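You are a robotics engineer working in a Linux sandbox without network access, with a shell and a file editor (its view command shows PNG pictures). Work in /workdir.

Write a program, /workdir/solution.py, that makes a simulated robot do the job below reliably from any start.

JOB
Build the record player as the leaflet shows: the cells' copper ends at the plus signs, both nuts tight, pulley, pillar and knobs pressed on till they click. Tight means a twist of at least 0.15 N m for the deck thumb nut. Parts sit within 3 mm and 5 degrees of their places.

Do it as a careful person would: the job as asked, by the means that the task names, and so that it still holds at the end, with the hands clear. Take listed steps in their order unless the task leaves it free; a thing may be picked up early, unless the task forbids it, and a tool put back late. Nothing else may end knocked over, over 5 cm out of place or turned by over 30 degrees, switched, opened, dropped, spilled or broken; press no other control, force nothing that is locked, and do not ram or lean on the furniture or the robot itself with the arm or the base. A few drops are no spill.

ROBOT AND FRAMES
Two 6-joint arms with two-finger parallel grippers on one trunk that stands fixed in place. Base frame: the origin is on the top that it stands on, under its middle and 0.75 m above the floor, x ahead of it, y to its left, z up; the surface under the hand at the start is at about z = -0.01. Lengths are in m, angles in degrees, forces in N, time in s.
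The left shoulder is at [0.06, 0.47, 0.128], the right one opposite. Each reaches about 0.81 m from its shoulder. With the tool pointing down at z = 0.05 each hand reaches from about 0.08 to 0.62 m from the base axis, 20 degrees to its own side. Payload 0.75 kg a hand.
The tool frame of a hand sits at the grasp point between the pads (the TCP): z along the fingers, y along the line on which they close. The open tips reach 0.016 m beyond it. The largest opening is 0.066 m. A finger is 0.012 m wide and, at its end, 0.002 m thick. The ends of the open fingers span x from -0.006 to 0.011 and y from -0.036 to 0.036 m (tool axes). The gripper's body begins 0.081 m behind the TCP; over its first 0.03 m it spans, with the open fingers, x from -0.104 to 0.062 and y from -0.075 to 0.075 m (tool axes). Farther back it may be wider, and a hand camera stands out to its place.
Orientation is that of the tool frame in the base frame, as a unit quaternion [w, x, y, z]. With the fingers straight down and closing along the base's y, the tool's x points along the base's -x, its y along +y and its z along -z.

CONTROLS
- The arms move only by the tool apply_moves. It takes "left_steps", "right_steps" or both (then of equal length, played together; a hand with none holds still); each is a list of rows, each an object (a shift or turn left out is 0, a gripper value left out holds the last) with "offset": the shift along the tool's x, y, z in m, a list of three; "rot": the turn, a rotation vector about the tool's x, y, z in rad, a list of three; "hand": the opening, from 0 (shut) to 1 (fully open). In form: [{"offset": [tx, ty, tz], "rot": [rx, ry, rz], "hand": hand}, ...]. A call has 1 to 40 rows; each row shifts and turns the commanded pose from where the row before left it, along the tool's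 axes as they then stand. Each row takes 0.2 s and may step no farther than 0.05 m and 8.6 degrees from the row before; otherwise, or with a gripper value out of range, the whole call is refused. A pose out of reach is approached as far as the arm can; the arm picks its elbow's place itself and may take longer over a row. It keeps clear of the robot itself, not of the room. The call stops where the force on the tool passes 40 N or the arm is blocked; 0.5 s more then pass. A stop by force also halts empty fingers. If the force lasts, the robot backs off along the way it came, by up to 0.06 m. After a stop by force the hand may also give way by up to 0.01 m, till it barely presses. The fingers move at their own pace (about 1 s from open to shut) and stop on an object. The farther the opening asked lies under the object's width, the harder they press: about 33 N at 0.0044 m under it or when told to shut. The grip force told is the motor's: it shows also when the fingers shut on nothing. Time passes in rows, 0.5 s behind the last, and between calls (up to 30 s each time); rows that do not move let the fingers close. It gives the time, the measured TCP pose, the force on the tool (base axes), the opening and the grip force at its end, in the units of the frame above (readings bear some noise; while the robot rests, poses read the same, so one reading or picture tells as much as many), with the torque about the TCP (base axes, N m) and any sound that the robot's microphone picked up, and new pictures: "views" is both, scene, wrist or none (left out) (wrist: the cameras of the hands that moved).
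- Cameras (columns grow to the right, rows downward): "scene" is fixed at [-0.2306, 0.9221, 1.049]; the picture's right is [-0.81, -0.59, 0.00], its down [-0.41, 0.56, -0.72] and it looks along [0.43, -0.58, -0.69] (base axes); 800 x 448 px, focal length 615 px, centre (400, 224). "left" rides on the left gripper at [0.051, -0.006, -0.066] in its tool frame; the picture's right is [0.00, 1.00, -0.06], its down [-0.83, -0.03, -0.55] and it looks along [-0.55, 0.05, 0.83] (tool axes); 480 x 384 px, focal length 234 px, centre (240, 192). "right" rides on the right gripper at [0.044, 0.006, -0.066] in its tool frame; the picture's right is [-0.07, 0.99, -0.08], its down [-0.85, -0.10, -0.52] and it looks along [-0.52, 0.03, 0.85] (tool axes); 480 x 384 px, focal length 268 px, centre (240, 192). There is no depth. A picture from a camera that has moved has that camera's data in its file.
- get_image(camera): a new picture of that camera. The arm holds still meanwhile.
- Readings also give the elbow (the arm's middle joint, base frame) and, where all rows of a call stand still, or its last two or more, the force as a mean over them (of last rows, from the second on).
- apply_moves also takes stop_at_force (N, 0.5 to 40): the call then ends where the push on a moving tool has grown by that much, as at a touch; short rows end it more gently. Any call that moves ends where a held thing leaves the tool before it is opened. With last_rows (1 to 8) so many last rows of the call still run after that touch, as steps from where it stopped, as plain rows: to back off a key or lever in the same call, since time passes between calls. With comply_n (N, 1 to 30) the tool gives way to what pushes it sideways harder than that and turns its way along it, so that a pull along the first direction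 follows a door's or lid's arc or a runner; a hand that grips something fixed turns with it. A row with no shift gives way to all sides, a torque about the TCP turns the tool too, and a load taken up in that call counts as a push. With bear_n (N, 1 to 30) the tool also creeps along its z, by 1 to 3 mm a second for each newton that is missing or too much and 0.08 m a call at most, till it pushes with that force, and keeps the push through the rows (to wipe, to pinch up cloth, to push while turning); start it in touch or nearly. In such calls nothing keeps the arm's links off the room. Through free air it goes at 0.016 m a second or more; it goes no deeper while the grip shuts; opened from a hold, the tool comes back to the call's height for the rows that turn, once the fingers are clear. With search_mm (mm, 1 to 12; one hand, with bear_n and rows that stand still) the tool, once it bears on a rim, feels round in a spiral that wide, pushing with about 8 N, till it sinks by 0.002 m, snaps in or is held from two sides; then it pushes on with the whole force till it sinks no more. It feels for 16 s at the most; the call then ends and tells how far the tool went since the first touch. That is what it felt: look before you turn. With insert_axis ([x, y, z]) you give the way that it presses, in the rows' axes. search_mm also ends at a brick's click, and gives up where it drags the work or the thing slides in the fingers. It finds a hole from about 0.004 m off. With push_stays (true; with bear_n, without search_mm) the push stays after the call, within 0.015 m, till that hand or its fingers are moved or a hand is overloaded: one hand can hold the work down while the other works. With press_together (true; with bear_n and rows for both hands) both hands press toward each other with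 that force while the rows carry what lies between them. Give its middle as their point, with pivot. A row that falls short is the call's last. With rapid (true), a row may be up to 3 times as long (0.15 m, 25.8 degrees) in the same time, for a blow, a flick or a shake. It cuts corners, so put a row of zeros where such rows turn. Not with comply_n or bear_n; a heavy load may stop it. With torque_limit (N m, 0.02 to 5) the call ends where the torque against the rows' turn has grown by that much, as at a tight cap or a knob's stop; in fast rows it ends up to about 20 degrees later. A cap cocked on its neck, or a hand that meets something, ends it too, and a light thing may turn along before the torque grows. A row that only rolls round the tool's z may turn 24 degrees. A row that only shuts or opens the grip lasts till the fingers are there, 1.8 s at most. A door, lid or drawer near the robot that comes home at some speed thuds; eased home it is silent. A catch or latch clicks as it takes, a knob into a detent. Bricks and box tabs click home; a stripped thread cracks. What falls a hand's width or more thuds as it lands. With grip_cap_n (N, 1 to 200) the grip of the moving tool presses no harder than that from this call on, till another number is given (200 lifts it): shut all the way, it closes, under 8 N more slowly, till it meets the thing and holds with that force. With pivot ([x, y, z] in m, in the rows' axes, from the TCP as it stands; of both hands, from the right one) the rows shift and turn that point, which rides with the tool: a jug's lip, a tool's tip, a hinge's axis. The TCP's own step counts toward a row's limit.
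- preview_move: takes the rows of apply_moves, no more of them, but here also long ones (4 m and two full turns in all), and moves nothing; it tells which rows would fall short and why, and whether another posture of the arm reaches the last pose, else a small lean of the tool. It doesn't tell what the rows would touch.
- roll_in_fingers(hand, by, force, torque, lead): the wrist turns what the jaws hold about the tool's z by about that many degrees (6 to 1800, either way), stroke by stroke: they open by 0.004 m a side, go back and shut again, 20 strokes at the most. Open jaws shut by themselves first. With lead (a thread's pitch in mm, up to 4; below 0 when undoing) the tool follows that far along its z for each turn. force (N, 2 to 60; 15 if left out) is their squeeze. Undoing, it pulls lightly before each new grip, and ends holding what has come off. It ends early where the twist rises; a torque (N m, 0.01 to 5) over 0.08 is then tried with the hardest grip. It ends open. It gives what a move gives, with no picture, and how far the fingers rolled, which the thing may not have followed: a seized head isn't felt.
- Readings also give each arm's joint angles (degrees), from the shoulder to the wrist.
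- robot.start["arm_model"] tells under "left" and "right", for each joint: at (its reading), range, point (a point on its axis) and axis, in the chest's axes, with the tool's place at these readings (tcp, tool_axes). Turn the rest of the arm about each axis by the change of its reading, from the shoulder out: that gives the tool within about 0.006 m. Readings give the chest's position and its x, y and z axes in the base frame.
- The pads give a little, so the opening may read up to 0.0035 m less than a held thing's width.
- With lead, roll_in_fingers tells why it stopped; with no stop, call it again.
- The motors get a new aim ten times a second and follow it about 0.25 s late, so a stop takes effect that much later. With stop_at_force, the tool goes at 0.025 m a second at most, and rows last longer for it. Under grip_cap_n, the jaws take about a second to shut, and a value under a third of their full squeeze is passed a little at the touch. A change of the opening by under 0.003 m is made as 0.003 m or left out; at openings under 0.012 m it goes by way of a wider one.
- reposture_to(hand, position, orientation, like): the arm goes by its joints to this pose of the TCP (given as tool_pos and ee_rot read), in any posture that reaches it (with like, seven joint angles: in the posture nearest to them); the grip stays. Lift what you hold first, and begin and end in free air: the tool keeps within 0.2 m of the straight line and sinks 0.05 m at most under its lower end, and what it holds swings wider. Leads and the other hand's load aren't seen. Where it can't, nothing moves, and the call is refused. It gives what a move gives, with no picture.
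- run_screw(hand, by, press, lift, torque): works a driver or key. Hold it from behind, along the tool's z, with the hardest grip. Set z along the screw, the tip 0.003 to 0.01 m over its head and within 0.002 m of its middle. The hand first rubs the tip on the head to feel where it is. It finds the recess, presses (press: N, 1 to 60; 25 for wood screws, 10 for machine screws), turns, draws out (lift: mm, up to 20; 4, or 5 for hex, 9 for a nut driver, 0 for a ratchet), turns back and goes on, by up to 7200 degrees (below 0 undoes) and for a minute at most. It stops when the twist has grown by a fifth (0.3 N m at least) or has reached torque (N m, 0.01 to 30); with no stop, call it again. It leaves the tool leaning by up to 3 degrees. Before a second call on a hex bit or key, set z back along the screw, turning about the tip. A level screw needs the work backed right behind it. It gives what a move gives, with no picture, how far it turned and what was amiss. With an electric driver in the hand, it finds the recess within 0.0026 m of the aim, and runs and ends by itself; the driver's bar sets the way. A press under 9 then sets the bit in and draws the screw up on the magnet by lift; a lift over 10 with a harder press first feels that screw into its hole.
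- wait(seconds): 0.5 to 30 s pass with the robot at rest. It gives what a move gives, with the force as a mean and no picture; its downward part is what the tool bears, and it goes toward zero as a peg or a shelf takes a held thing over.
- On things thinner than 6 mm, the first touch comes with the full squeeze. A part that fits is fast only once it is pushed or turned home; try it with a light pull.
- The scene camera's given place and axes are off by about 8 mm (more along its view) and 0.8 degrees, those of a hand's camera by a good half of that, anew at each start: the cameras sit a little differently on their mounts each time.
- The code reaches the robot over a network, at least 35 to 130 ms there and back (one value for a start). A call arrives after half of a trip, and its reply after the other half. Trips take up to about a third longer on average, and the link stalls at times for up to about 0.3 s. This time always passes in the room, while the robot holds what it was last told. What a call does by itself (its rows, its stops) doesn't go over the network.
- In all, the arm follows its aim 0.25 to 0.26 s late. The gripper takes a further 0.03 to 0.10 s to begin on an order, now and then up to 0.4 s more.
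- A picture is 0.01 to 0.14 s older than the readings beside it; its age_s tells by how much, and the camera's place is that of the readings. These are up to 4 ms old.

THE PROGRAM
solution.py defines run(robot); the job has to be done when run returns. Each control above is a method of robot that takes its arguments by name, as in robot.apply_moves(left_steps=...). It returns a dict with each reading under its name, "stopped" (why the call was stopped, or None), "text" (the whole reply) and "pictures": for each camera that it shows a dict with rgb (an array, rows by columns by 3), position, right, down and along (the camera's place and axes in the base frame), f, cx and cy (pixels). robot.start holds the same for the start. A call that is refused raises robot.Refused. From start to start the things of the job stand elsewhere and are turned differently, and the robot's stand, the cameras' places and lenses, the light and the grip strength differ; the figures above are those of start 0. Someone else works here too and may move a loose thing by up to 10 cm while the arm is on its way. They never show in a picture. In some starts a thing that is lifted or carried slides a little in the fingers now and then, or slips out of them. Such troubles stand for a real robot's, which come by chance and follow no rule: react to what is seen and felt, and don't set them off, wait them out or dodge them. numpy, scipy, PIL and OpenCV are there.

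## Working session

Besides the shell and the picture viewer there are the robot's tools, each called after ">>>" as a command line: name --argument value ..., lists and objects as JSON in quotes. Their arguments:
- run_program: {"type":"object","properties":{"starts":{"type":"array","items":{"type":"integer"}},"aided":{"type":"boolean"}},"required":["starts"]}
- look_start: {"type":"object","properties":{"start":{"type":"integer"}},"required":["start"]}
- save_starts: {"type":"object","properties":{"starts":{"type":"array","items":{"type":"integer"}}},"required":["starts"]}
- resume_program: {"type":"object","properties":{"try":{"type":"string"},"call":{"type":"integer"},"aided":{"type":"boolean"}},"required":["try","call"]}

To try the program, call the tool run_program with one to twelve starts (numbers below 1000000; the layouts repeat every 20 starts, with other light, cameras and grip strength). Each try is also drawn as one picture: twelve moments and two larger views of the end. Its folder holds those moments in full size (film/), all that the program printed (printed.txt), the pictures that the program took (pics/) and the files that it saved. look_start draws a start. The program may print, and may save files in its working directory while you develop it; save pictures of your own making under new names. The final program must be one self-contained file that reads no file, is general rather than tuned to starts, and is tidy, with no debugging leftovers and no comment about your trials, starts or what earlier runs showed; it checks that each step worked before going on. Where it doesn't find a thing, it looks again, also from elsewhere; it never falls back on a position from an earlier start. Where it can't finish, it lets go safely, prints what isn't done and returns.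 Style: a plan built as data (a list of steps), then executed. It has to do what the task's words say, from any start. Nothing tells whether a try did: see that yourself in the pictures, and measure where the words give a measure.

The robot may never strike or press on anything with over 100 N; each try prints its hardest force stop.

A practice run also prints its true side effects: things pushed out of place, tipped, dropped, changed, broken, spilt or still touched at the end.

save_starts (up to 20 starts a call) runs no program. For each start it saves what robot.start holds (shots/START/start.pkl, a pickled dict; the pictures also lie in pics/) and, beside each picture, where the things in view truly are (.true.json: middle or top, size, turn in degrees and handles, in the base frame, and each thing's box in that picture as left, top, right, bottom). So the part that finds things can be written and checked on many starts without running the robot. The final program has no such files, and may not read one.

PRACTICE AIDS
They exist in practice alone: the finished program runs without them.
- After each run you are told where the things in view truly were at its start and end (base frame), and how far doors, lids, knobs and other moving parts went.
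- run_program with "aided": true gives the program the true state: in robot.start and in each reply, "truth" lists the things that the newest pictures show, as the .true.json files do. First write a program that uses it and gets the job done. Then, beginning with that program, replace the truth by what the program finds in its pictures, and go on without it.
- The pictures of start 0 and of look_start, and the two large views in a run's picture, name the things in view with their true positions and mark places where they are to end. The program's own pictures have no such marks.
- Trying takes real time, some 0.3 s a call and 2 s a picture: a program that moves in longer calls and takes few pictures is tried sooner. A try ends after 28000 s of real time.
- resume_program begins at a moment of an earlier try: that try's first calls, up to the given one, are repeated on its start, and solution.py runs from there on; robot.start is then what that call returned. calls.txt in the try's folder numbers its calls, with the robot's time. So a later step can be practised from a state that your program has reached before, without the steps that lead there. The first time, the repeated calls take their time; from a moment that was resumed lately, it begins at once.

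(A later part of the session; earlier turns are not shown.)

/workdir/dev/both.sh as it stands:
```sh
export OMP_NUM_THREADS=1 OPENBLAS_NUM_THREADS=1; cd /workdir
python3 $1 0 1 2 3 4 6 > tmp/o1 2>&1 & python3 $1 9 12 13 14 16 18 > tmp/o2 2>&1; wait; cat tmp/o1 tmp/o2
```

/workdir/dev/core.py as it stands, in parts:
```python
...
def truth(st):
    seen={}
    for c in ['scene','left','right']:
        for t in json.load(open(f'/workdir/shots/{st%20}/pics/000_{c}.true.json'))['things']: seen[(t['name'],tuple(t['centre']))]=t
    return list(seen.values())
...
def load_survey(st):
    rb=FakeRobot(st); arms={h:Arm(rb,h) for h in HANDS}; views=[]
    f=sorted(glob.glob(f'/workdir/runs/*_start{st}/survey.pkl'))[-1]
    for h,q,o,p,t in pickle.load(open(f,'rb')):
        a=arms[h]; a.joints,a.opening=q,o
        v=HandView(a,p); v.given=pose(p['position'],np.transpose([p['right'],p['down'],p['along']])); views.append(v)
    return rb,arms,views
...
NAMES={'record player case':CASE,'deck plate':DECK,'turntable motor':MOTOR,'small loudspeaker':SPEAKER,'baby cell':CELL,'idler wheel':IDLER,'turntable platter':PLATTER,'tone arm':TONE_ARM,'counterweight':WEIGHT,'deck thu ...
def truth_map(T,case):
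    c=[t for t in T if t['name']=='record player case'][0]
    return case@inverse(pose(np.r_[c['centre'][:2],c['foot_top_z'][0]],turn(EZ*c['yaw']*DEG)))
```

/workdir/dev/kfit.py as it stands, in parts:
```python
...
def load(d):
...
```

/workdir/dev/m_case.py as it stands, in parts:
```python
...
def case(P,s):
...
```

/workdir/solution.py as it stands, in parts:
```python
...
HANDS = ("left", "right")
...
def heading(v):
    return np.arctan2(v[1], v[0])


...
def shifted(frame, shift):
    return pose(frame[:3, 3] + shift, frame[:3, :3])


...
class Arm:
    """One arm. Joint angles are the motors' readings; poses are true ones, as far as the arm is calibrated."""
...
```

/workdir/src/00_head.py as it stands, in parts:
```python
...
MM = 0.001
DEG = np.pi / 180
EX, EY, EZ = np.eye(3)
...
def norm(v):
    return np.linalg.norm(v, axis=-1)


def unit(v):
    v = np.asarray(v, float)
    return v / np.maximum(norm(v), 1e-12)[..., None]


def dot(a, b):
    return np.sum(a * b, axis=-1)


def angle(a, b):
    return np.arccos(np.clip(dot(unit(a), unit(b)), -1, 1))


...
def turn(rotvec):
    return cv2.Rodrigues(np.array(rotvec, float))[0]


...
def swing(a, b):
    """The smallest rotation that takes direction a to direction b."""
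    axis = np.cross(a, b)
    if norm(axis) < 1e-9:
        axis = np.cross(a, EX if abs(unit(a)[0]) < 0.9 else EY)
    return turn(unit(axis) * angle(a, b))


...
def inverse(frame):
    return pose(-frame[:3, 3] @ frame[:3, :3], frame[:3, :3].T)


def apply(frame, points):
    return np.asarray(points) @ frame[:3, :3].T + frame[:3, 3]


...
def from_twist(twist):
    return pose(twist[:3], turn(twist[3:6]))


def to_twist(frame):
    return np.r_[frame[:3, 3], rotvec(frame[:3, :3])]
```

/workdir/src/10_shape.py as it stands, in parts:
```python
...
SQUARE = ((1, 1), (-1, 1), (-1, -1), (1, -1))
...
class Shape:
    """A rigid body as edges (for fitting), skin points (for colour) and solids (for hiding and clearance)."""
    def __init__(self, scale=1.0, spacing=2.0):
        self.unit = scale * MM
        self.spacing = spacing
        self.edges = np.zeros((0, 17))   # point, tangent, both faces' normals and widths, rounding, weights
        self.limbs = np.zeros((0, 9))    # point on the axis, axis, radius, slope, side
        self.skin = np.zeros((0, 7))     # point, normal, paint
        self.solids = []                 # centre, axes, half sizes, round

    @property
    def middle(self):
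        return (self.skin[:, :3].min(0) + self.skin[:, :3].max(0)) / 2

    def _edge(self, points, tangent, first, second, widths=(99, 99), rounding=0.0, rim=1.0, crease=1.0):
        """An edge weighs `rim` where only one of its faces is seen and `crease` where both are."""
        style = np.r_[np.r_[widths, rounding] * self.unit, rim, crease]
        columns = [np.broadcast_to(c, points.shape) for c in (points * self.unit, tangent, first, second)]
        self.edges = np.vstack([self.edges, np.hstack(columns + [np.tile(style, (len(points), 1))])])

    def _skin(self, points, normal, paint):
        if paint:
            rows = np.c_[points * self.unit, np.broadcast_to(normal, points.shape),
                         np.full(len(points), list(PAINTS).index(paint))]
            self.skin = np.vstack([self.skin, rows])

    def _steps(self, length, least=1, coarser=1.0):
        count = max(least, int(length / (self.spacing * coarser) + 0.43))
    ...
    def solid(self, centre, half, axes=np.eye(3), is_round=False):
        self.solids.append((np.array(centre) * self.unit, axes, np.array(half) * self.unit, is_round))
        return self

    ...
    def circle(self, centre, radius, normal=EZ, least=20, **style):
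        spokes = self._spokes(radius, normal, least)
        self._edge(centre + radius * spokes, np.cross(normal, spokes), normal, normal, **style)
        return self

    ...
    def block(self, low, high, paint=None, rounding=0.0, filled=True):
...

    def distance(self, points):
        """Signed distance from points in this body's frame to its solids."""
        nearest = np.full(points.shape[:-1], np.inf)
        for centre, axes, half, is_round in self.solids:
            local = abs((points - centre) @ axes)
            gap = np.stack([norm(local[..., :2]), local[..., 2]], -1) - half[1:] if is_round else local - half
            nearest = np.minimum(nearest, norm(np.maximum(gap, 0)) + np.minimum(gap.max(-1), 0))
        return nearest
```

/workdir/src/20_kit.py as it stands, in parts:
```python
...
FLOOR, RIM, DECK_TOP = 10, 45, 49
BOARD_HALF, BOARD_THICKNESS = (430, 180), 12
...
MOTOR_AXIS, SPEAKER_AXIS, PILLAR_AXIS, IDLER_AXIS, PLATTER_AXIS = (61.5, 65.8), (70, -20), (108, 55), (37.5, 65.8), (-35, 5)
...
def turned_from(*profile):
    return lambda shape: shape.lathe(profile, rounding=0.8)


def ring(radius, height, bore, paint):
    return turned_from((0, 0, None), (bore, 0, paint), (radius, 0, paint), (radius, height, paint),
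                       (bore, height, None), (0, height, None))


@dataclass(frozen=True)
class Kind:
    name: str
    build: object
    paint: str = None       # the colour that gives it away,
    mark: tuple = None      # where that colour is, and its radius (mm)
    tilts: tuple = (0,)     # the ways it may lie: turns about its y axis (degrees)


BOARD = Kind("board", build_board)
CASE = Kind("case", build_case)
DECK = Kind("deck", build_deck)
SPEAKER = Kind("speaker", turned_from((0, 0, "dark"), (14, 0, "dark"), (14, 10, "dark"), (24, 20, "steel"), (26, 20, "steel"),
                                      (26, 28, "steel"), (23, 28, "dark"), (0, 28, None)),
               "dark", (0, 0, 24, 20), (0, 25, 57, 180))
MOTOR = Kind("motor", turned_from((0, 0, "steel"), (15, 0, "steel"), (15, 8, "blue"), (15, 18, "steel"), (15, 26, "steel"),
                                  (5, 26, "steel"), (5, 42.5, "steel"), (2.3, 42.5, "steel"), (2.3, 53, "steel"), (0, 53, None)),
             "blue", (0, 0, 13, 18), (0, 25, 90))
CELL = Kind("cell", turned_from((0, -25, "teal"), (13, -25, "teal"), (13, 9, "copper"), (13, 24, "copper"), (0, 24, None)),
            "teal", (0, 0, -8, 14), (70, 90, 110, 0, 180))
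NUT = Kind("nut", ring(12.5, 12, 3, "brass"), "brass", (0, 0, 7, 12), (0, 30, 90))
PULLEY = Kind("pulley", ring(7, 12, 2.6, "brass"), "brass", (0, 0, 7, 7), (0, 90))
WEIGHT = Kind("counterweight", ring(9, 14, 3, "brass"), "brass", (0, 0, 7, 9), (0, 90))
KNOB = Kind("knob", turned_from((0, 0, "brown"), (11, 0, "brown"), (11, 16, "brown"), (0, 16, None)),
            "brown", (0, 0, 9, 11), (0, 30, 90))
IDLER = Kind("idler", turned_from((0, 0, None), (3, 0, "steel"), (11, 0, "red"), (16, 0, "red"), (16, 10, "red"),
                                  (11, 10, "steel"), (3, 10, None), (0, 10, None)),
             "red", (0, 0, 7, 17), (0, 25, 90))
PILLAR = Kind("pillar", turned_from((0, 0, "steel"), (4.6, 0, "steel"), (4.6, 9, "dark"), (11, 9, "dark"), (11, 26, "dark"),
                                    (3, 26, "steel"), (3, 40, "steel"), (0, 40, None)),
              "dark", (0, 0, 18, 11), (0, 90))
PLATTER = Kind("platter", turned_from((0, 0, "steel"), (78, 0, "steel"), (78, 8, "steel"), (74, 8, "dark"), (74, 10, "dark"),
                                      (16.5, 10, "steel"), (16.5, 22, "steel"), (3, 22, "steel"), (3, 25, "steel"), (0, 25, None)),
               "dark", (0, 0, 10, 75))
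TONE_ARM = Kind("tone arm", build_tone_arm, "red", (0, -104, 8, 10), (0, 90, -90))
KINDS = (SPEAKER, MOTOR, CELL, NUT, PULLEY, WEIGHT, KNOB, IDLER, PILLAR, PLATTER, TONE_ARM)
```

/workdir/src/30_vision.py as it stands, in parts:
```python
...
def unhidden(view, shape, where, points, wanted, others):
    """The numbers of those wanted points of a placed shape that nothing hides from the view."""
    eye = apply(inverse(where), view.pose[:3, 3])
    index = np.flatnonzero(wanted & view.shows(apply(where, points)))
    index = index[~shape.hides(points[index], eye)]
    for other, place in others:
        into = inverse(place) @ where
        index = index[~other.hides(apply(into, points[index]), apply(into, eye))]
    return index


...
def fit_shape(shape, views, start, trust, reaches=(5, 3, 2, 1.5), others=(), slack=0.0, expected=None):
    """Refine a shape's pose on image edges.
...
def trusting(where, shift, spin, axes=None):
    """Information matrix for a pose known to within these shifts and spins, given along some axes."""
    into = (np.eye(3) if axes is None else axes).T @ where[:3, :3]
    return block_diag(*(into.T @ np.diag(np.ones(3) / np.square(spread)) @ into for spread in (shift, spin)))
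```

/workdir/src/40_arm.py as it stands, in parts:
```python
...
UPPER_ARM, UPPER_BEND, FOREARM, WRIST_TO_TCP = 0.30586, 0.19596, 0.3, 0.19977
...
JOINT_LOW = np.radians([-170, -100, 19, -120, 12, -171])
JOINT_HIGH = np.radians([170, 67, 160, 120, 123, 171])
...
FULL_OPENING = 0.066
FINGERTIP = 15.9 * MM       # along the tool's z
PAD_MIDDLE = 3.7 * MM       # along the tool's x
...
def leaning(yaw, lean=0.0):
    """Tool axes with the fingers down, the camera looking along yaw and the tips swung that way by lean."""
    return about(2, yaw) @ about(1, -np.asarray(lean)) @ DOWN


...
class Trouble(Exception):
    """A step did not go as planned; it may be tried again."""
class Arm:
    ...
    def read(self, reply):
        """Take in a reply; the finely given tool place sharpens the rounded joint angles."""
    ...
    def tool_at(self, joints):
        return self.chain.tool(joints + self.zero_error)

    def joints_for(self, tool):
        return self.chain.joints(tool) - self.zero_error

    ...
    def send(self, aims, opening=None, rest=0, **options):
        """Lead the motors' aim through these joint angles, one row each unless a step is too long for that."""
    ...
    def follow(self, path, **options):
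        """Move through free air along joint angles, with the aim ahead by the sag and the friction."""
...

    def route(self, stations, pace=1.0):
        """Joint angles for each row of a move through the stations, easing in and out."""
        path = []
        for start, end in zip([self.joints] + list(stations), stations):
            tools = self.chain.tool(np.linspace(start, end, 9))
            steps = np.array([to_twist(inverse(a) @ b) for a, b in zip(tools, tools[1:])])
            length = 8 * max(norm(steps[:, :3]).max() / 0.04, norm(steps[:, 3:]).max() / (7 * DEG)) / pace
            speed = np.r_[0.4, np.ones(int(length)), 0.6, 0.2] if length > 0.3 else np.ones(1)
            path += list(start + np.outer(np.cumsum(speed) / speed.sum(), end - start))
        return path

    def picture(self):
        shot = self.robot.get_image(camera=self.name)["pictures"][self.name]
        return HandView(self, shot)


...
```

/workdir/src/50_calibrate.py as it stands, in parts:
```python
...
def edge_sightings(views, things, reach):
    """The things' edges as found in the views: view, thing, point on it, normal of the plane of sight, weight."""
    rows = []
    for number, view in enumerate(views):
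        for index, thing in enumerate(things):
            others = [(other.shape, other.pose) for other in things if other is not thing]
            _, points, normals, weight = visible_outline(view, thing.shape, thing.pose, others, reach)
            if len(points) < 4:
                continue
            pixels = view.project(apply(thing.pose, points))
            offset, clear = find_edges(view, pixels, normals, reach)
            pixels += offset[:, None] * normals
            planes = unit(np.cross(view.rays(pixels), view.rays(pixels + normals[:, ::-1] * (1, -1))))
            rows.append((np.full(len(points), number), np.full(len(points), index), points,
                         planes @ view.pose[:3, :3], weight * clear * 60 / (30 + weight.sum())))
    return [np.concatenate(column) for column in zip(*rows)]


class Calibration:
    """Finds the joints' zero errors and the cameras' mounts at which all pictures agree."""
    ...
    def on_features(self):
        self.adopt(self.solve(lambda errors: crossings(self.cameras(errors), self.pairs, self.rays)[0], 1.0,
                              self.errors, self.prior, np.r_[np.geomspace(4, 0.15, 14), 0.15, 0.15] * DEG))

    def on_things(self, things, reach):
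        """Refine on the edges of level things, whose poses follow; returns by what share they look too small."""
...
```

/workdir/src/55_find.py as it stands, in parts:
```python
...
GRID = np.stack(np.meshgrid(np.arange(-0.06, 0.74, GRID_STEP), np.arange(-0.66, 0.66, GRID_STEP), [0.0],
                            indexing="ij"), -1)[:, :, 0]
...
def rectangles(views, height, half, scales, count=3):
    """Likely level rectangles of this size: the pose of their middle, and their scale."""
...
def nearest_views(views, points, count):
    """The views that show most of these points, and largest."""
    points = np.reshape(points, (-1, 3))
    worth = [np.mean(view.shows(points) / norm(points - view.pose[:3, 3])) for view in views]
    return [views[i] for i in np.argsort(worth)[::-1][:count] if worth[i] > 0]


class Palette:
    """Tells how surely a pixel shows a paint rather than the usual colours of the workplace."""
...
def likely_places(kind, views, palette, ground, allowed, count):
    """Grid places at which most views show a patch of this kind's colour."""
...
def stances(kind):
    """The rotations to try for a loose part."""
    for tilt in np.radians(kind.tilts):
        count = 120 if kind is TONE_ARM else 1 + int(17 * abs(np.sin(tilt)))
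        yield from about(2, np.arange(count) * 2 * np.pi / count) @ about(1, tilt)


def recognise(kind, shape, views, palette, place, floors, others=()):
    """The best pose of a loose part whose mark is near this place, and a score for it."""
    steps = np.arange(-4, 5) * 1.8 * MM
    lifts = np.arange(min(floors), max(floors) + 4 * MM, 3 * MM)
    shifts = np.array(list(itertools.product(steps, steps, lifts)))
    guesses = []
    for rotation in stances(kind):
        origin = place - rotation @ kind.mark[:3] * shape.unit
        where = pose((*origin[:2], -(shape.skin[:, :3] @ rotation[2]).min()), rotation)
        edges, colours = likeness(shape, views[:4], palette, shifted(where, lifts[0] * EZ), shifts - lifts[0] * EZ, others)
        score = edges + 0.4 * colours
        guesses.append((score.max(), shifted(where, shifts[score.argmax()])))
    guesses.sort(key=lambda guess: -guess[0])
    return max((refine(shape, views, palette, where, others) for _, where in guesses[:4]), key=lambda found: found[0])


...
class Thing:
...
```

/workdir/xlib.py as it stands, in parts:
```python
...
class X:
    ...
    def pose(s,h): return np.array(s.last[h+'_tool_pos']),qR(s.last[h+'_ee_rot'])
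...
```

View /workdir/tmp/a.png

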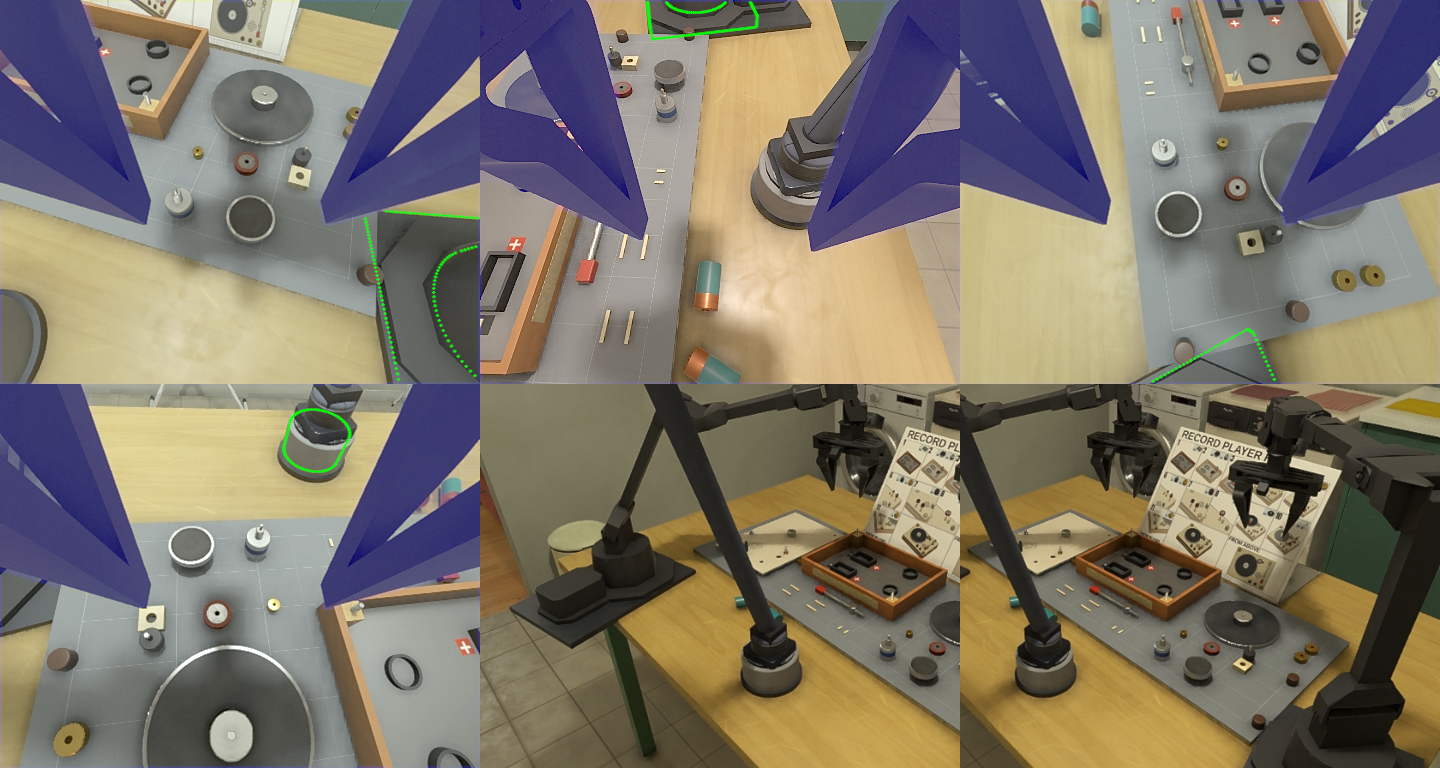

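```bash
cd /workdir && python3 - <<'EOF'
s=open('src/20_kit.py').read()
i=s.index('@dataclass(frozen=True)')
s=s[:i]+'''@dataclass(frozen=True)
class Hold:
    """A round portion of a part that the fingers can take across."""
    middle: tuple
    width: float
    bite: float         # how far the fingertips reach beyond the middle
    axis: tuple = (0, 0, 1)


@dataclass(frozen=True)
class Kind:
    name: str
    build: object
    holds: tuple = ()
    paint: str = None       # the colour that gives it away
    mark: tuple = None      # the middle and the radius of that colour
    tilts: tuple = (0,)     # the ways it may lie: turns about its y axis, in degrees
    is_round: bool = True   # the same all round its z axis


BOARD = Kind("board", build_board)
CASE = Kind("case", build_case)
DECK = Kind("deck", build_deck, (Hold((*PLATTER_AXIS, 9), 23.4, 4.5),), is_round=False)
SPEAKER = Kind(
    "speaker",
    turned_from((0, 0, "dark"), (14, 0, "dark"), (14, 10, "dark"), (24, 20, "steel"), (26, 20, "steel"),
                (26, 28, "steel"), (23, 28, "dark"), (0, 28, None)),
    (Hold((0, 0, 24), 52, 7),), "dark", (0, 0, 24, 20), (0, 25, 57, 180))
MOTOR = Kind(
    "motor",
    turned_from((0, 0, "steel"), (15, 0, "steel"), (15, 8, "blue"), (15, 18, "steel"), (15, 26, "steel"),
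                (5, 26, "steel"), (5, 42.5, "steel"), (2.3, 42.5, "steel"), (2.3, 53, "steel"), (0, 53, None)),
    (Hold((0, 0, 19.5), 30, 5.5),), "blue", (0, 0, 13, 24), (0, 25, 90))
CELL = Kind(
    "cell",
    turned_from((0, -25, "teal"), (13, -25, "teal"), (13, 9, "copper"), (13, 24, "copper"), (0, 24, None)),
    (Hold((0, 0, 0), 26, 5),), "teal", (0, 0, -8, 14), (70, 90, 110, 0, 180))
NUT = Kind("nut", ring(12.5, 12, 3, "brass"), (Hold((0, 0, 7.5), 25, 3.7),), "brass", (0, 0, 7, 12), (0, 30, 90))
PULLEY = Kind("pulley", ring(7, 12, 2.6, "brass"), (Hold((0, 0, 7.5), 14, 3.7),), "brass", (0, 0, 7, 7), (0, 90))
WEIGHT = Kind("counterweight", ring(9, 14, 3, "brass"), (Hold((0, 0, 7.5), 18, 4),), "brass", (0, 0, 7, 9), (0, 90))
KNOB = Kind(
    "knob",
    turned_from((0, 0, "brown"), (11, 0, "brown"), (11, 16, "brown"), (0, 16, None)),
    (Hold((0, 0, 9), 22, 5),), "brown", (0, 0, 9, 11), (0, 30, 90))
IDLER = Kind(
    "idler",
    turned_from((0, 0, None), (3, 0, "steel"), (11, 0, "red"), (16, 0, "red"), (16, 10, "red"),
                (11, 10, "steel"), (3, 10, None), (0, 10, None)),
    (Hold((0, 0, 6.8), 32, 3.2),), "red", (0, 0, 7, 20), (0, 25, 90))
PILLAR = Kind(
    "pillar",
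    turned_from((0, 0, "steel"), (4.6, 0, "steel"), (4.6, 9, "dark"), (11, 9, "dark"), (11, 26, "dark"),
                (3, 26, "steel"), (3, 40, "steel"), (0, 40, None)),
    (Hold((0, 0, 18), 22, 5),), "dark", (0, 0, 18, 11), (0, 90))
PLATTER = Kind(
    "platter",
    turned_from((0, 0, "steel"), (78, 0, "steel"), (78, 8, "steel"), (74, 8, "dark"), (74, 10, "dark"),
                (16.5, 10, "steel"), (16.5, 22, "steel"), (3, 22, "steel"), (3, 25, "steel"), (0, 25, None)),
    (Hold((0, 0, 17.7), 33, 3.7),), "dark", (0, 0, 10, 75))
TONE_ARM = Kind("tone arm", build_tone_arm, (Hold((0, 0, 10.5), 18, 5.5), Hold((0, -35, 10.5), 7, 3, (0, 1, 0))),
                "red", (0, -104, 8, 10), (0, 90, -90), is_round=False)
STAND = Kind("pillar's stand", lambda shape: shape.block((-12, -12, 0), (12, 12, 12), "cream").circle((0, 0, 12), 5.5),
             (), "cream", (0, 0, 9, 13), is_round=False)
KINDS = (SPEAKER, MOTOR, CELL, NUT, PULLEY, WEIGHT, KNOB, IDLER, PILLAR, PLATTER, TONE_ARM, STAND)
'''
open('src/20_kit.py','w').write(s)
s=open('src/55_find.py').read()
s=s.replace("count = 120 if kind is TONE_ARM else 1 + int(17 * abs(np.sin(tilt)))","count = 1 + int(17 * abs(np.sin(tilt))) if kind.is_round else 7 + int(norm(kind.mark[:2]))")
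s=s.replace("steps = np.arange(-4, 5) * 1.8 * MM","span = int(np.clip(kind.mark[3] / 3, 4, 12))\n    steps = np.arange(-span, span + 1) * 1.8 * MM")
s=s.replace('''    @property
    def middle(self):
        return apply(self.pose, self.shape.middle)
''','''    @property
    def middle(self):
        return apply(self.pose, self.shape.middle)

    def distance(self, points):
        return self.shape.distance(apply(inverse(self.pose), points))

    def hides(self, points, eye):
        return self.shape.hides(apply(inverse(self.pose), points), apply(inverse(self.pose), eye))
''')
open('src/55_find.py','w').write(s)
s=open('src/30_vision.py').read()
s=s.replace('''    for other, place in others:
        into = inverse(place) @ where
        index = index[~other.hides(apply(into, points[index]), apply(into, eye))]
''','''    for other in others:
        index = index[~other.hides(apply(where, points[index]), view.pose[:3, 3])]
''')
open('src/30_vision.py','w').write(s)
s=open('src/50_calibrate.py').read()
s=s.replace("others = [(other.shape, other.pose) for other in things if other is not thing]","others = [other for other in things if other is not thing]")
open('src/50_calibrate.py','w').write(s)
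s=open('src/10_shape.py').read()
i=s.index('    def distance(')
s=s[:i]+'''    def distance(self, points):
        """Signed distance from points in this body's frame to its solids; far ones get a lower bound."""
        radius = max(norm(centre) + norm(half) for centre, _, half, _ in self.solids)
        distance = norm(points) - radius
        near = distance < 0.06
        nearest, points = np.inf, points[near]
        for centre, axes, half, is_round in self.solids:
            local = abs((points - centre) @ axes)
            gap = np.c_[norm(local[:, :2]), local[:, 2]] - half[1:] if is_round else local - half
            nearest = np.minimum(nearest, norm(np.maximum(gap, 0)) + np.minimum(gap.max(-1), 0))
        distance[near] = nearest
        return distance
'''
open('src/10_shape.py','w').write(s)
EOF
cat > src/58_scene.py <<'EOF'
# ---------------------------------------------------------------------------
# The scene: what is known of the workplace
# ---------------------------------------------------------------------------

CROSS = np.c_[SQUARE, np.zeros(4)]
LEAST_SCORE = 0.27


def find_plate(kind, views, height, top, half, scales):
    """The case, deck or board by its outline, which lies at this height and `top` above its origin; and its scale."""
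    found = []
    for (outline, scale), yaw in itertools.product(rectangles(views, height, half, scales, 2), (0, np.pi)):
        where = outline @ pose(-top * scale * MM * EZ, turn(yaw * EZ))
        near = nearest_views(views, apply(where, kind.build(Shape(scale)).edges[::10, :3]), 12)
        for reaches in ((10, 6), (5, 3), (3, 2)):
            fit = fit_shape(kind.build(Shape(scale)), near, where, trusting(where, 0.01, (0.01, 0.01, 0.05)), reaches,
                            slack=0.5 * MM)
            where, scale = fit.pose, scale * (1 + np.clip(fit.stretch, -0.03, 0.03) * (len(scales) > 1))
        found.append((fit.support, where, scale))
    support, where, scale = max(found, key=lambda option: option[0])
    if support < 0.33:
        raise Trouble(f"the {kind.name} was not found")
    return Thing(kind, kind.build(Shape(scale)), where), scale


def find_leaflet(points, case):
    """The leaflet's easel as a box behind the plane that holds most of the points above the case's height."""
    points = points[(points[:, 2] > case.pose[2, 3] + 0.07) & (norm(points - case.middle) < 0.5)]
    if len(points) < 50:
        raise Trouble("the leaflet was not found")
    a, b, c = points[np.random.default_rng(0).integers(len(points), size=(3, 400))]
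    normals = unit(np.cross(b - a, c - a))
    on_plane = (abs(points @ normals.T - dot(normals, a)) < 4 * MM) & (norm(normals) > 0.5)
    points = points[on_plane[:, on_plane.sum(0).argmax()]]
    normal = np.linalg.svd(points - points.mean(0), full_matrices=False)[2][2]
    normal *= np.sign(normal @ (case.middle - points[0]))
    across = unit(np.cross(EZ, normal))
    where = pose(points.mean(0), np.transpose([across, np.cross(normal, across), normal]))
    low, high = np.percentile(apply(inverse(where), points)[:, 0] / MM, (1, 99)) + (-40, 40)
    return Thing(None, Shape().solid(((low + high) / 2, 50, -100), ((high - low) / 2, 300, 100)), where)


def robot_body(arms):
    shape = Shape().solid((0, 0, 50), (52, 52, 60), is_round=True).solid((-15, 0, 400), (40, 40, 400), is_round=True)
    for x, y, _ in (arm.chain.shoulder / MM for arm in arms):
        shape.solid((x - 48, y, 5), (150, 102, 13)).solid((x, y, 80), (68, 68, 80), is_round=True)
    return Thing(None, shape, np.eye(4))


class Scene:
    """Built from a survey of the workplace, which also calibrates the arms."""

    def __init__(self, arms, views):
        calibration = Calibration(arms, views)
        calibration.on_features()
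        self.case, scale = find_plate(CASE, views, 0.05, RIM, (137, 97), (0.92, 0.96, 1.0, 1.04))
        foot = self.case.pose[2, 3]
        self.deck = find_plate(DECK, views, foot + 12 * MM, 0, (140, 100), (scale,))[0]
        self.board = find_plate(BOARD, views, foot, 0, BOARD_HALF, (scale,))[0]
        plates = self.case, self.deck, self.board
        for reach in (5, 3, 2, 2):
            scale *= 1 + calibration.on_things(plates, reach)
            for plate in plates:
                plate.shape = plate.kind.build(Shape(scale))
        self.unit = scale * MM
        self.shapes = {kind: kind.build(Shape(scale, max(2.0, kind.mark[3] / 20))) for kind in KINDS}
        self.table = self.board.pose[2, 3] - BOARD_THICKNESS * self.unit
        self.fixtures = [self.board, find_leaflet(calibration.points(), self.case), robot_body(arms)]
        self.parts = [self.case, self.deck]
        points = (GRID + self.ground(GRID)[..., None] * EZ)[::3, ::3].reshape(-1, 3)
        self.palette = Palette(views, points[abs(points[:, 2] - self.board.pose[2, 3]) < MM], points)

    def ground(self, points):
        """The height of what lies under these points."""
        height = np.full(np.shape(points)[:-1], self.table)
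        for thing, half, top in ((self.board, BOARD_HALF, 0), (self.case, (132, 92), FLOOR), (self.deck, (140, 100), 0)):
            inside = (abs(apply(inverse(thing.pose), points)[..., :2]) < np.multiply(half, self.unit)).all(-1)
            height = np.where(inside, np.maximum(height, thing.pose[2, 3] + top * self.unit), height)
        return height

    def around(self, point, *apart_from):
        """The things that may hide something at this point."""
        return [part for part in self.parts if part not in apart_from and part.distance(point[None])[0] < 0.05]

    def candidates(self, kind, views, allowed, count):
        """Scored poses at which the views may show a part of this kind."""
        found = []
        for place in likely_places(kind, views, self.palette, self.ground(GRID), allowed, count):
            others = [other for other in self.around(place) if other.kind in (CASE, DECK)]
            clear = [view for view in views if not any(other.hides([place], view.pose[:3, 3])[0] for other in others)]
            near = nearest_views(clear, place + CROSS * kind.mark[3] * MM, 5)
            if near:
                floors = self.ground(place + CROSS * 8 * MM)
                found.append(recognise(kind, self.shapes[kind], near, self.palette, place, floors, others))
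        return found

    def discover(self, wanted, views, near=(0, 0, 0), within=np.inf):
        """Add to the parts those of the wanted kinds that the views show; returns them."""
        points = GRID + (self.ground(GRID)[..., None] + 10 * MM) * EZ
        allowed = norm((GRID - near)[..., :2]) < within
        for thing in self.fixtures + self.parts:
            allowed &= thing.distance(points) > 0
        options = [(score, Thing(kind, self.shapes[kind], where)) for kind in dict.fromkeys(wanted) for score, where in
                   self.candidates(kind, views, allowed, 2 + 2 * sum(other.paint == kind.paint for other in wanted))]
        wanted, found = list(wanted), []
        for score, thing in sorted(options, key=lambda option: -option[0]):
            skin = apply(thing.pose, thing.shape.skin[:, :3])
            apart = all(np.mean(part.distance(skin) < 0) < 0.2 for part in self.parts[2:])
            if score > LEAST_SCORE and thing.kind in wanted and apart:
                wanted.remove(thing.kind)
                found.append(thing)
                self.parts.append(thing)
        return found

    def clearance(self, tools, spheres, things):
        """The least gap between spheres that ride with each tool pose and the fixtures or these things."""
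        centres = spheres[:, :3] @ np.swapaxes(tools[:, :3, :3], 1, 2) + tools[:, None, :3, 3]
        gap = centres[..., 2] - self.table
        for thing in self.fixtures + things:
            gap = np.minimum(gap, thing.distance(centres))
        return gap - spheres[:, 3]
EOF
cat > src/60_plan.py <<'EOF'
# ---------------------------------------------------------------------------
# Planning grips, viewpoints and ways
# ---------------------------------------------------------------------------

PITCHES = np.radians(np.arange(-180, 180, 7.5))
SPINS = np.radians(np.arange(0, 360, 10))
PLAY = 11 * MM          # how much wider than a part the fingers open
HOVER = 25 * MM


def hand_spheres(arm, opening):
    """Spheres that cover the hand with a margin: centre in the tool frame, and radius."""
    rows = [(0, 0, -125, 42), (0, 0, -165, 42), (0, 0, -200, 48), (45, 0, -100, 25), (-50, 0, -112, 28)]
    rows += [(x, y, -122, 33) for x in (-65, -86) for y in (-12, 12)]
    rows += [(x, y, -93, 20) for x in (-13, 18) for y in range(-64, 65, 16)]
    rows += [(*apply(arm.mount, -8 * MM * EZ) / MM, 25)]
    for side, back in itertools.product((1, -1), (88, 74, 58, 44, 33, 24, 16, 10, 5, 0.6)):
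        radius = min(0.9 + 0.307 * back, 20) / 2
        for x in np.linspace(-1.5 - 0.17 * back + radius, 8.8 + 0.28 * back - radius, 3):
            rows.append((x, side * (opening / 2 / MM + radius), FINGERTIP / MM - back, radius + 1 + 0.06 * back))
    return np.array(rows) * MM


def strain(arm, tools):
    """How awkward each tool pose is for the arm; infinite out of reach."""
    joints = np.degrees(arm.joints_for(tools))
    excess = (np.maximum(52 - joints[..., 2], 0) / 14, np.maximum(joints[..., 2] - 140, 0) / 15, joints[..., 3] / 70,
              np.maximum(40 - joints[..., 4], 0) / 15, np.maximum(abs(joints[..., 5]) - 90, 0) / 90)
    return np.where(arm.reaches(tools), sum(term ** 2 for term in excess), np.inf)


def grips_on(part):
    """Tool poses in the part's frame, by hold, pitch about the closing line and spin about the hold's axis."""
    grips = np.zeros((len(part.kind.holds), len(PITCHES), len(SPINS), 4, 4)) + np.eye(4)
    for tools, hold in zip(grips, part.kind.holds):
        tools[..., :3, :3] = swing(EZ, hold.axis) @ leaning(SPINS, PITCHES[:, None])
        pad = (PAD_MIDDLE, 0, FINGERTIP - hold.bite * part.shape.unit)
        tools[..., :3, 3] = np.multiply(hold.middle, part.shape.unit) - tools[..., :3, :3] @ pad
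    return grips


def grip_costs(scene, arm, part, where, leave=HOVER * EZ):
    """The cost of each grip on the part at this pose, from which the hand must also get away by `leave`."""
    tools = where @ grips_on(part)
    away = tools + pose(leave) - np.eye(4)
    lean, roll = angle(tools[..., :3, 2], -EZ), np.arcsin(np.clip(tools[..., 2, 1], -1, 1))
    costs = (strain(arm, tools) + strain(arm, away)) / 2 + (lean / (25 * DEG)) ** 2 + (roll / (15 * DEG)) ** 2
    costs[lean > 58 * DEG] = np.inf
    things = [other for other in scene.parts if other is not part] + [Thing(part.kind, part.shape, where)]
    for hold, cost, its_tools in zip(part.kind.holds, costs, tools):
        possible = np.isfinite(cost)
        spheres = hand_spheres(arm, hold.width * scene.unit + PLAY)
        gaps = scene.clearance(its_tools[possible], spheres, things)
        tight = np.maximum(1 - gaps / (1.5 * MM + 0.4 * spheres[:, 3]), 0).max(1)
        cost[possible] += np.where(tight > 1, np.inf, 3 * tight ** 2)
    return costs


def viewpoints(scene, arm, point, standoff, count):
    """Tool poses aimed at the point whose camera sees it from different sides."""
    rotations = leaning(SPINS[::2], np.radians([-30, -15, 0, 15, 30, 45])[:, None]).reshape(-1, 3, 3)
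    tools = np.array([pose(point - rotation @ (PAD_MIDDLE, 0, standoff), rotation) for rotation in rotations])
    eyes = (tools @ arm.mount)[:, :3, 3]
    cost = strain(arm, tools) + (angle(tools[:, :3, 2], -EZ) / (40 * DEG)) ** 2
    cost[scene.clearance(tools, hand_spheres(arm, FULL_OPENING), scene.parts).min(1) < 8 * MM] = np.inf
    cost += [5 * scene.case.hides([point], eye)[0] for eye in eyes]
    chosen, joints = [], arm.joints
    while len(chosen) < count and np.isfinite(cost).any():
        best = np.argmin(cost + 0.25 * abs(arm.joints_for(tools) - joints)[:, 5])
        chosen.append((cost[best], tools[best]))
        cost = cost + 4 * np.exp(-(angle(eyes - point, eyes[best] - point) / (28 * DEG)) ** 2)
        joints = arm.joints_for(tools[best])
    return chosen


def raised(arm, joints, height, reach=0.585):
    """Joint angles that put the tool at this height or more, drawn in as far as its reach needs."""
    tool = arm.tool_at(joints)
    tool[2, 3] = max(tool[2, 3], height)
    wrist = apply(tool, -WRIST_TO_TCP * EZ) - arm.chain.shoulder
    excess = norm(wrist[:2]) - np.sqrt(reach ** 2 - wrist[2] ** 2)
    tool[:2, 3] -= max(excess, 0) * unit(wrist[:2])
    return np.clip(arm.joints_for(tool), JOINT_LOW, JOINT_HIGH)


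def climb(arm, joints, height):
    """Stations from these joint angles up to a height: straight up for as long as the arm reaches."""
    tool = arm.tool_at(joints)
    reach = max(0.598, norm(apply(tool, -WRIST_TO_TCP * EZ) - arm.chain.shoulder))
    heights = np.linspace(tool[2, 3], height, 2 + int(max(height - tool[2, 3], 0) / 0.015))[1:]
    return [raised(arm, joints, step, reach) for step in heights]


def way_to(scene, arm, goal):
    """Stations that take the hand and its load up, across and down to these joint angles."""
    spheres = hand_spheres(arm, FULL_OPENING)
    if arm.held:
        points = apply(arm.grip, arm.held.shape.edges[::4, :3])
        spheres = np.vstack([spheres, np.c_[points, np.zeros(len(points))]])
    things = [part for part in scene.parts if part is not arm.held]
    options = []
    for height, reach in itertools.product(scene.table + np.array([0.1, 0.135, 0.17, 0.21]), (0.6, 0.52, 0.44)):
        up, down = climb(arm, arm.joints, height), climb(arm, goal, height)[::-1]
        across = [up[-1], raised(arm, up[-1], height, reach), raised(arm, down[0], height, reach), down[0]]
        tools = arm.tool_at(np.vstack([np.linspace(a, b, n) for a, b, n in zip(across, across[1:], (4, 40, 4))]))
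        gap = scene.clearance(tools, spheres, things).min()
        options.append((gap, up + across[1:3] + down + [goal]))
        if gap > 22 * MM:
            break
    gap, stations = max(options, key=lambda option: option[0])
    if gap < 0:
        raise Trouble(f"the {arm.name} hand has no free way")
    return stations
EOF
python3 - <<'EOF'
s=open('/workdir/src/40_arm.py').read()
i=s.index('    def route('); j=s.index('    def picture(')
s=s[:i]+'''    def go(self, stations, pace=1.0, **options):
        """Move through joint angles at an even pace, easing in and out."""
        corners = [self.joints] + list(stations)
        fine = np.vstack([np.linspace(a, b, 12) for a, b in zip(corners, corners[1:])])
        tools = self.chain.tool(fine)
        turns = Rotation.from_matrix(np.swapaxes(tools[:-1, :3, :3], 1, 2) @ tools[1:, :3, :3]).magnitude()
        shifts = np.diff(tools[:, :3, 3], axis=0) * (1, 1, 2)
        length = np.r_[0, np.cumsum(np.maximum(norm(shifts) / 0.04, turns / (7 * DEG)) + 1e-9)] / pace
        speed = np.r_[0.4, np.ones(int(length[-1])), 0.6, 0.25, 0.08] if length[-1] > 0.1 else np.array([0.7, 0.3])
        marks = np.cumsum(speed) / speed.sum() * length[-1]
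        self.follow(np.transpose([np.interp(marks, length, column) for column in fine.T]), **options)

    def slide(self, tool, **options):
        """Move in a straight line to a tool pose."""
        step = to_twist(inverse(self.tool) @ tool)
        shares = np.linspace(0, 1, 2 + int(norm(step[:3]) / 0.01))[1:]
        self.go([self.joints_for(self.tool @ from_twist(share * step)) for share in shares], **options)

    def fingers(self, opening, **options):
        self.send([], opening=opening, **options)

'''+s[j:]
open('/workdir/src/40_arm.py','w').write(s)
EOF
cat > dev/t_scene.py <<'EOF'
exec(open('/workdir/dev/core.py').read())
WANT=list(KINDS)+[CELL,NUT,KNOB]
for st in map(int,sys.argv[1:]):
    rb,arms,views=load_survey(st); T=truth(st); t0=time.time()
    sc=Scene(list(arms.values()),views); t1=time.time(); sc.discover(WANT,views); M=truth_map(T,sc.case.pose); o=[]
    for t in T:
        k=NAMES.get(t['name'])
        if k in KINDS:
            d=min([norm(p.middle-apply(M,t['centre'])) for p in sc.parts if p.kind is k],default=9.999)
            if d>.004: o.append('%s %.0f'%(k.name,d*1000))
    print(st,'%.0fs %.0fs'%(t1-t0,time.time()-t1),len(sc.parts),*o)
    pickle.dump(dict(arms={h:(a.zero_error,a.mount,sc.palette.grey[a]) for h,a in arms.items()},unit=sc.unit,board=sc.board.pose,leaf=(sc.fixtures[1].shape.solids,sc.fixtures[1].pose),parts=[(p.kind.name,p.pose) for p in sc.parts],odds=sc.palette.odds.astype(np.float16)),open(f'/workdir/tmp/scene{st}.pkl','wb'))
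EOF
time bash dev/both.sh dev/t_scene.py
```

```text
Traceback (most recent call last):
  File "/workdir/dev/t_scene.py", line 5, in <module>
    sc=Scene(list(arms.values()),views); t1=time.time(); sc.discover(WANT,views); M=truth_map(T,sc.case.pose); o=[]
  File "/workdir/src/58_scene.py", line 54, in __init__
    calibration = Calibration(arms, views)
  File "/workdir/src/50_calibrate.py", line 88, in __init__
    self.prior = block_diag(*(block_diag(np.diag(1 / ZERO_ERROR_SPREAD ** 2),
                 ~~~~~~~~~~^^^^^^^^^^^^^^^^^^^^^^^^^^^^^^^^^^^^^^^^^^^^^^^^^^
  File "/workdir/src/50_calibrate.py", line 89, in <genexpr>
    calibrate_mount(arm, [view for view in views if view.arm is arm]))
    ~~~~~~~~~~~~~~~^^^^^^^^^^^^^^^^^^^^^^^^^^^^^^^^^^^^^^^^^^^^^^^^^^
  File "/workdir/src/50_calibrate.py", line 19, in calibrate_mount
    fits = [fit_shape(fingers, [mean], pose(np.multiply(start, 4 * MM)), trust, (12, 8, 5, 3, 2, 1.5),
            ~~~~~~~~~^^^^^^^^^^^^^^^^^^^^^^^^^^^^^^^^^^^^^^^^^^^^^^^^^^^^^^^^^^^^^^^^^^^^^^^^^^^^^^^^^
  File "/workdir/src/30_vision.py", line 121, in fit_shape
    _, points, normals, weight = visible_outline(view, shape, where, others, reach)
                                 ~~~~~~~~~~~~~~~^^^^^^^^^^^^^^^^^^^^^^^^^^^^^^^^^^^
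  File "/workdir/src/30_vision.py", line 77, in visible_outline
    index = unhidden(view, shape, where, points, weight > 0, others)
  File "/workdir/src/30_vision.py", line 68, in unhidden
    index = index[~shape.hides(points[index], eye)]
                   ~~~~~~~~~~~^^^^^^^^^^^^^^^^^^^^
  File "/workdir/src/10_shape.py", line 162, in hides
    centre, axes, half, is_round = (np.array(column) for column in zip(*self.solids))
    ^^^^^^^^^^^^^^^^^^^^^^^^^^^^
ValueError: not enough values to unpack (expected 4, got 0)
Traceback (most recent call last):
  File "/workdir/dev/t_scene.py", line 5, in <module>
    sc=Scene(list(arms.values()),views); t1=time.time(); sc.discover(WANT,views); M=truth_map(T,sc.case.pose); o=[]
  File "/workdir/src/58_scene.py", line 54, in __init__
    calibration = Calibration(arms, views)
  File "/workdir/src/50_calibrate.py", line 88, in __init__
    self.prior = block_diag(*(block_diag(np.diag(1 / ZERO_ERROR_SPREAD ** 2),
                 ~~~~~~~~~~^^^^^^^^^^^^^^^^^^^^^^^^^^^^^^^^^^^^^^^^^^^^^^^^^^
  File "/workdir/src/50_calibrate.py", line 89, in <genexpr>
    calibrate_mount(arm, [view for view in views if view.arm is arm]))
    ~~~~~~~~~~~~~~~^^^^^^^^^^^^^^^^^^^^^^^^^^^^^^^^^^^^^^^^^^^^^^^^^^
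  File "/workdir/src/50_calibrate.py", line 19, in calibrate_mount
    fits = [fit_shape(fingers, [mean], pose(np.multiply(start, 4 * MM)), trust, (12, 8, 5, 3, 2, 1.5),
            ~~~~~~~~~^^^^^^^^^^^^^^^^^^^^^^^^^^^^^^^^^^^^^^^^^^^^^^^^^^^^^^^^^^^^^^^^^^^^^^^^^^^^^^^^^
  File "/workdir/src/30_vision.py", line 121, in fit_shape
    _, points, normals, weight = visible_outline(view, shape, where, others, reach)
                                 ~~~~~~~~~~~~~~~^^^^^^^^^^^^^^^^^^^^^^^^^^^^^^^^^^^
  File "/workdir/src/30_vision.py", line 77, in visible_outline
    index = unhidden(view, shape, where, points, weight > 0, others)
  File "/workdir/src/30_vision.py", line 68, in unhidden
    index = index[~shape.hides(points[index], eye)]
                   ~~~~~~~~~~~^^^^^^^^^^^^^^^^^^^^
  File "/workdir/src/10_shape.py", line 162, in hides
    centre, axes, half, is_round = (np.array(column) for column in zip(*self.solids))
    ^^^^^^^^^^^^^^^^^^^^^^^^^^^^
ValueError: not enough values to unpack (expected 4, got 0)
real	0m0.404s
user	0m0.653s
sys	0m0.109s
```

```bash
cd /workdir && python3 - <<'EOF'
s=open('src/10_shape.py').read()
s=s.replace('''        centre, axes, half, is_round = (np.array''','''        if not self.solids:
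            return np.zeros(len(points), bool)
        centre, axes, half, is_round = (np.array''')
open('src/10_shape.py','w').write(s)
EOF
time bash dev/both.sh dev/t_scene.py 2>&1 | tail -20
```

```text
0 15s 42s 17 platter 6 nut 57 nut 4 pulley 358 knob 5 knob 5
1 15s 43s 17 platter 5 nut 38 knob 124
2 15s 42s 17 motor 4 speaker 5
3 15s 41s 17 speaker 4 cell 4 knob 88
4 15s 38s 16
6 15s 44s 17 counterweight 363 pulley 340
9 16s 40s 16 knob 205
12 16s 41s 16 motor 9999 nut 75 nut 5 knob 5
13 14s 40s 17 platter 5 tone arm 7 pulley 355 knob 172
14 16s 41s 17 speaker 4 cell 4 platter 4 counterweight 337 nut 4 pulley 130 pillar 4 knob 244 knob 4
16 15s 39s 17 knob 256
18 15s 45s 14 speaker 9999 platter 9999 tone arm 5 nut 89 pulley 345 knob 266 knob 5
real	5m41.943s
user	11m14.621s
sys	0m1.321s
```

```bash
cd /workdir && cat > dev/harness.py <<'EOF'
import pickle, time
np.set_printoptions(precision=2,suppress=True,linewidth=200)
def say(*a):
    with open('out.txt','a') as f: print(*a,file=f)
def restore(arms,d):
    sc=Scene.__new__(Scene); s=d['unit']/MM; sc.unit=d['unit']; K={k.name:k for k in KINDS+(CASE,DECK)}
    sc.shapes={k:k.build(Shape(s,max(2.0,k.mark[3]/20))) for k in KINDS}
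    sc.parts=[Thing(K[n],sc.shapes.get(K[n]) or K[n].build(Shape(s)),p) for n,p in d['parts']]; sc.case,sc.deck=sc.parts[:2]
    sc.board=Thing(BOARD,BOARD.build(Shape(s)),d['board']); sc.table=sc.board.pose[2,3]-12*sc.unit
    L=Shape(); L.solids=d['leaf'][0]; sc.fixtures=[sc.board,Thing(None,L,d['leaf'][1]),robot_body(arms)]
    sc.palette=Palette.__new__(Palette); sc.palette.odds=d['odds'].astype(np.float32); sc.palette.grey={}
    for a in arms: a.zero_error,a.mount,sc.palette.grey[a]=d['arms'][a.name]
    return sc
_send=Arm.send
def send(self,aims,*a,**k):
    q0,a0=self.joints,self.aim
    try: _send(self,aims,*a,**k)
    finally:
        with open('moves.pkl','ab') as f: pickle.dump((self.name,q0,a0,np.array(aims),self.joints,self.force,self.torque,self.opening,self.squeeze,k),f)
Arm.send=send
def keep(tag,view,**extra):
    with open('views.pkl','ab') as f: pickle.dump(dict(tag=tag,hand=view.arm.name,rgb=view.rgb,f=view.focal,pose=view.pose,tool=view.tool,free=view.free,opening=view.opening,**extra),f)
EOF
cat > body.py <<'EOF'
def run(robot):
    arms=[Arm(robot,h) for h in HANDS]
    sc=restore(arms,pickle.load(open('/workdir/tmp/scene2.pkl','rb')))
    def at(arm,a,r,z,roll,lean):
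        a=-arm.side*a*DEG
        return arm.joints_for(pose(np.r_[arm.chain.shoulder[:2]+r*np.array([np.cos(a),np.sin(a)]),z],leaning(a-arm.side*roll*DEG,lean*DEG)))
    park=lambda arm:arm.go([at(arm,20,0.25,0.24,0,0)])
    for a in arms: park(a)
    for kind in (SPEAKER,MOTOR,PULLEY,IDLER,KNOB,NUT,PILLAR,PLATTER,CELL,WEIGHT,TONE_ARM):
      try:
        part=[p for p in sc.parts if p.kind is kind][0]
        C=[grip_costs(sc,a,part,part.pose)[:1] for a in arms]; i=int(np.argmin([c.min() for c in C])); arm,other=arms[i],arms[1-i]
        idx=np.unravel_index(C[i].argmin(),C[i].shape); T=part.pose@grips_on(part)[idx]; w=kind.holds[0].width*sc.unit
        say(kind.name,arm.name,C[i].min(),idx)
        if not np.isfinite(C[i].min()): continue
        arm.go(way_to(sc,arm,arm.joints_for(shifted(T,.03*EZ))),opening=w+PLAY,rest=1)
        v=arm.picture(); keep(kind.name+' hover',v,part=part.pose)
        f=fit_shape(part.shape,[v],part.pose,trusting(part.pose,(.002,.002,.0007),2*DEG),(8,5,3,2))
        say(' refit',(f.pose[:3,3]-part.pose[:3,3])/MM,f.support); T=shifted(T,f.pose[:3,3]-part.pose[:3,3]); part.pose=f.pose
        for dz in (.012,.004,0):
            arm.slide(shifted(T,dz*EZ),pace=.4); say('  at',(arm.tool[:3,3]-T[:3,3])/MM,arm.force)
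        arm.fingers(0); G=inverse(arm.tool)@part.pose; T=arm.tool; say(' grip',arm.opening/MM,w/MM,arm.squeeze)
        P=np.array([.3,0,.17])
        aimat=lambda a,d,dy,lean:(lambda R:pose(P-R@(PAD_MIDDLE,0,d),R))(leaning(heading(P-a.chain.shoulder)+dy*DEG*a.side,lean*DEG))
        big=kind in(PLATTER,TONE_ARM)
        for n,(own,looks) in enumerate((((0,0),((0,55),(0,20))),((-15,60),((-15,60),)))):
            arm.go(way_to(sc,arm,arm.joints_for(aimat(arm,.012,*own))),rest=1)
            if n==0: keep(kind.name+' own',arm.picture(),part=arm.tool@G)
            for l in looks:
                other.go([other.joints_for(aimat(other,.13 if big else .07,*l))],opening=.066,rest=1)
                keep(kind.name+' side',other.picture(),part=arm.tool@G,holder=arm.tool,w=arm.opening)
            other.go([other.joints_for(aimat(other,.2,0,55))])
        park(other)
        arm.go(way_to(sc,arm,arm.joints_for(shifted(T,.02*EZ)))); arm.slide(shifted(T,.004*EZ),pace=.4); arm.slide(T,pace=.4); arm.fingers(w+PLAY)
        arm.go(way_to(sc,arm,at(arm,20,0.25,0.24,0,0)))
      except Trouble as e: say('TROUBLE',e); break
    say([a.sounds for a in arms])
EOF
cat > dev/build.sh <<'EOF'
cd /workdir; python3 - "$@" <<'PY'
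import glob,sys
open('solution.py','w').write('\n\n\n'.join(open(f).read().strip('\n') for f in sorted(glob.glob('src/*.py'))+sys.argv[1:])+'\n')
PY
EOF
bash dev/build.sh dev/harness.py body.py
```

```text
(no output)
```

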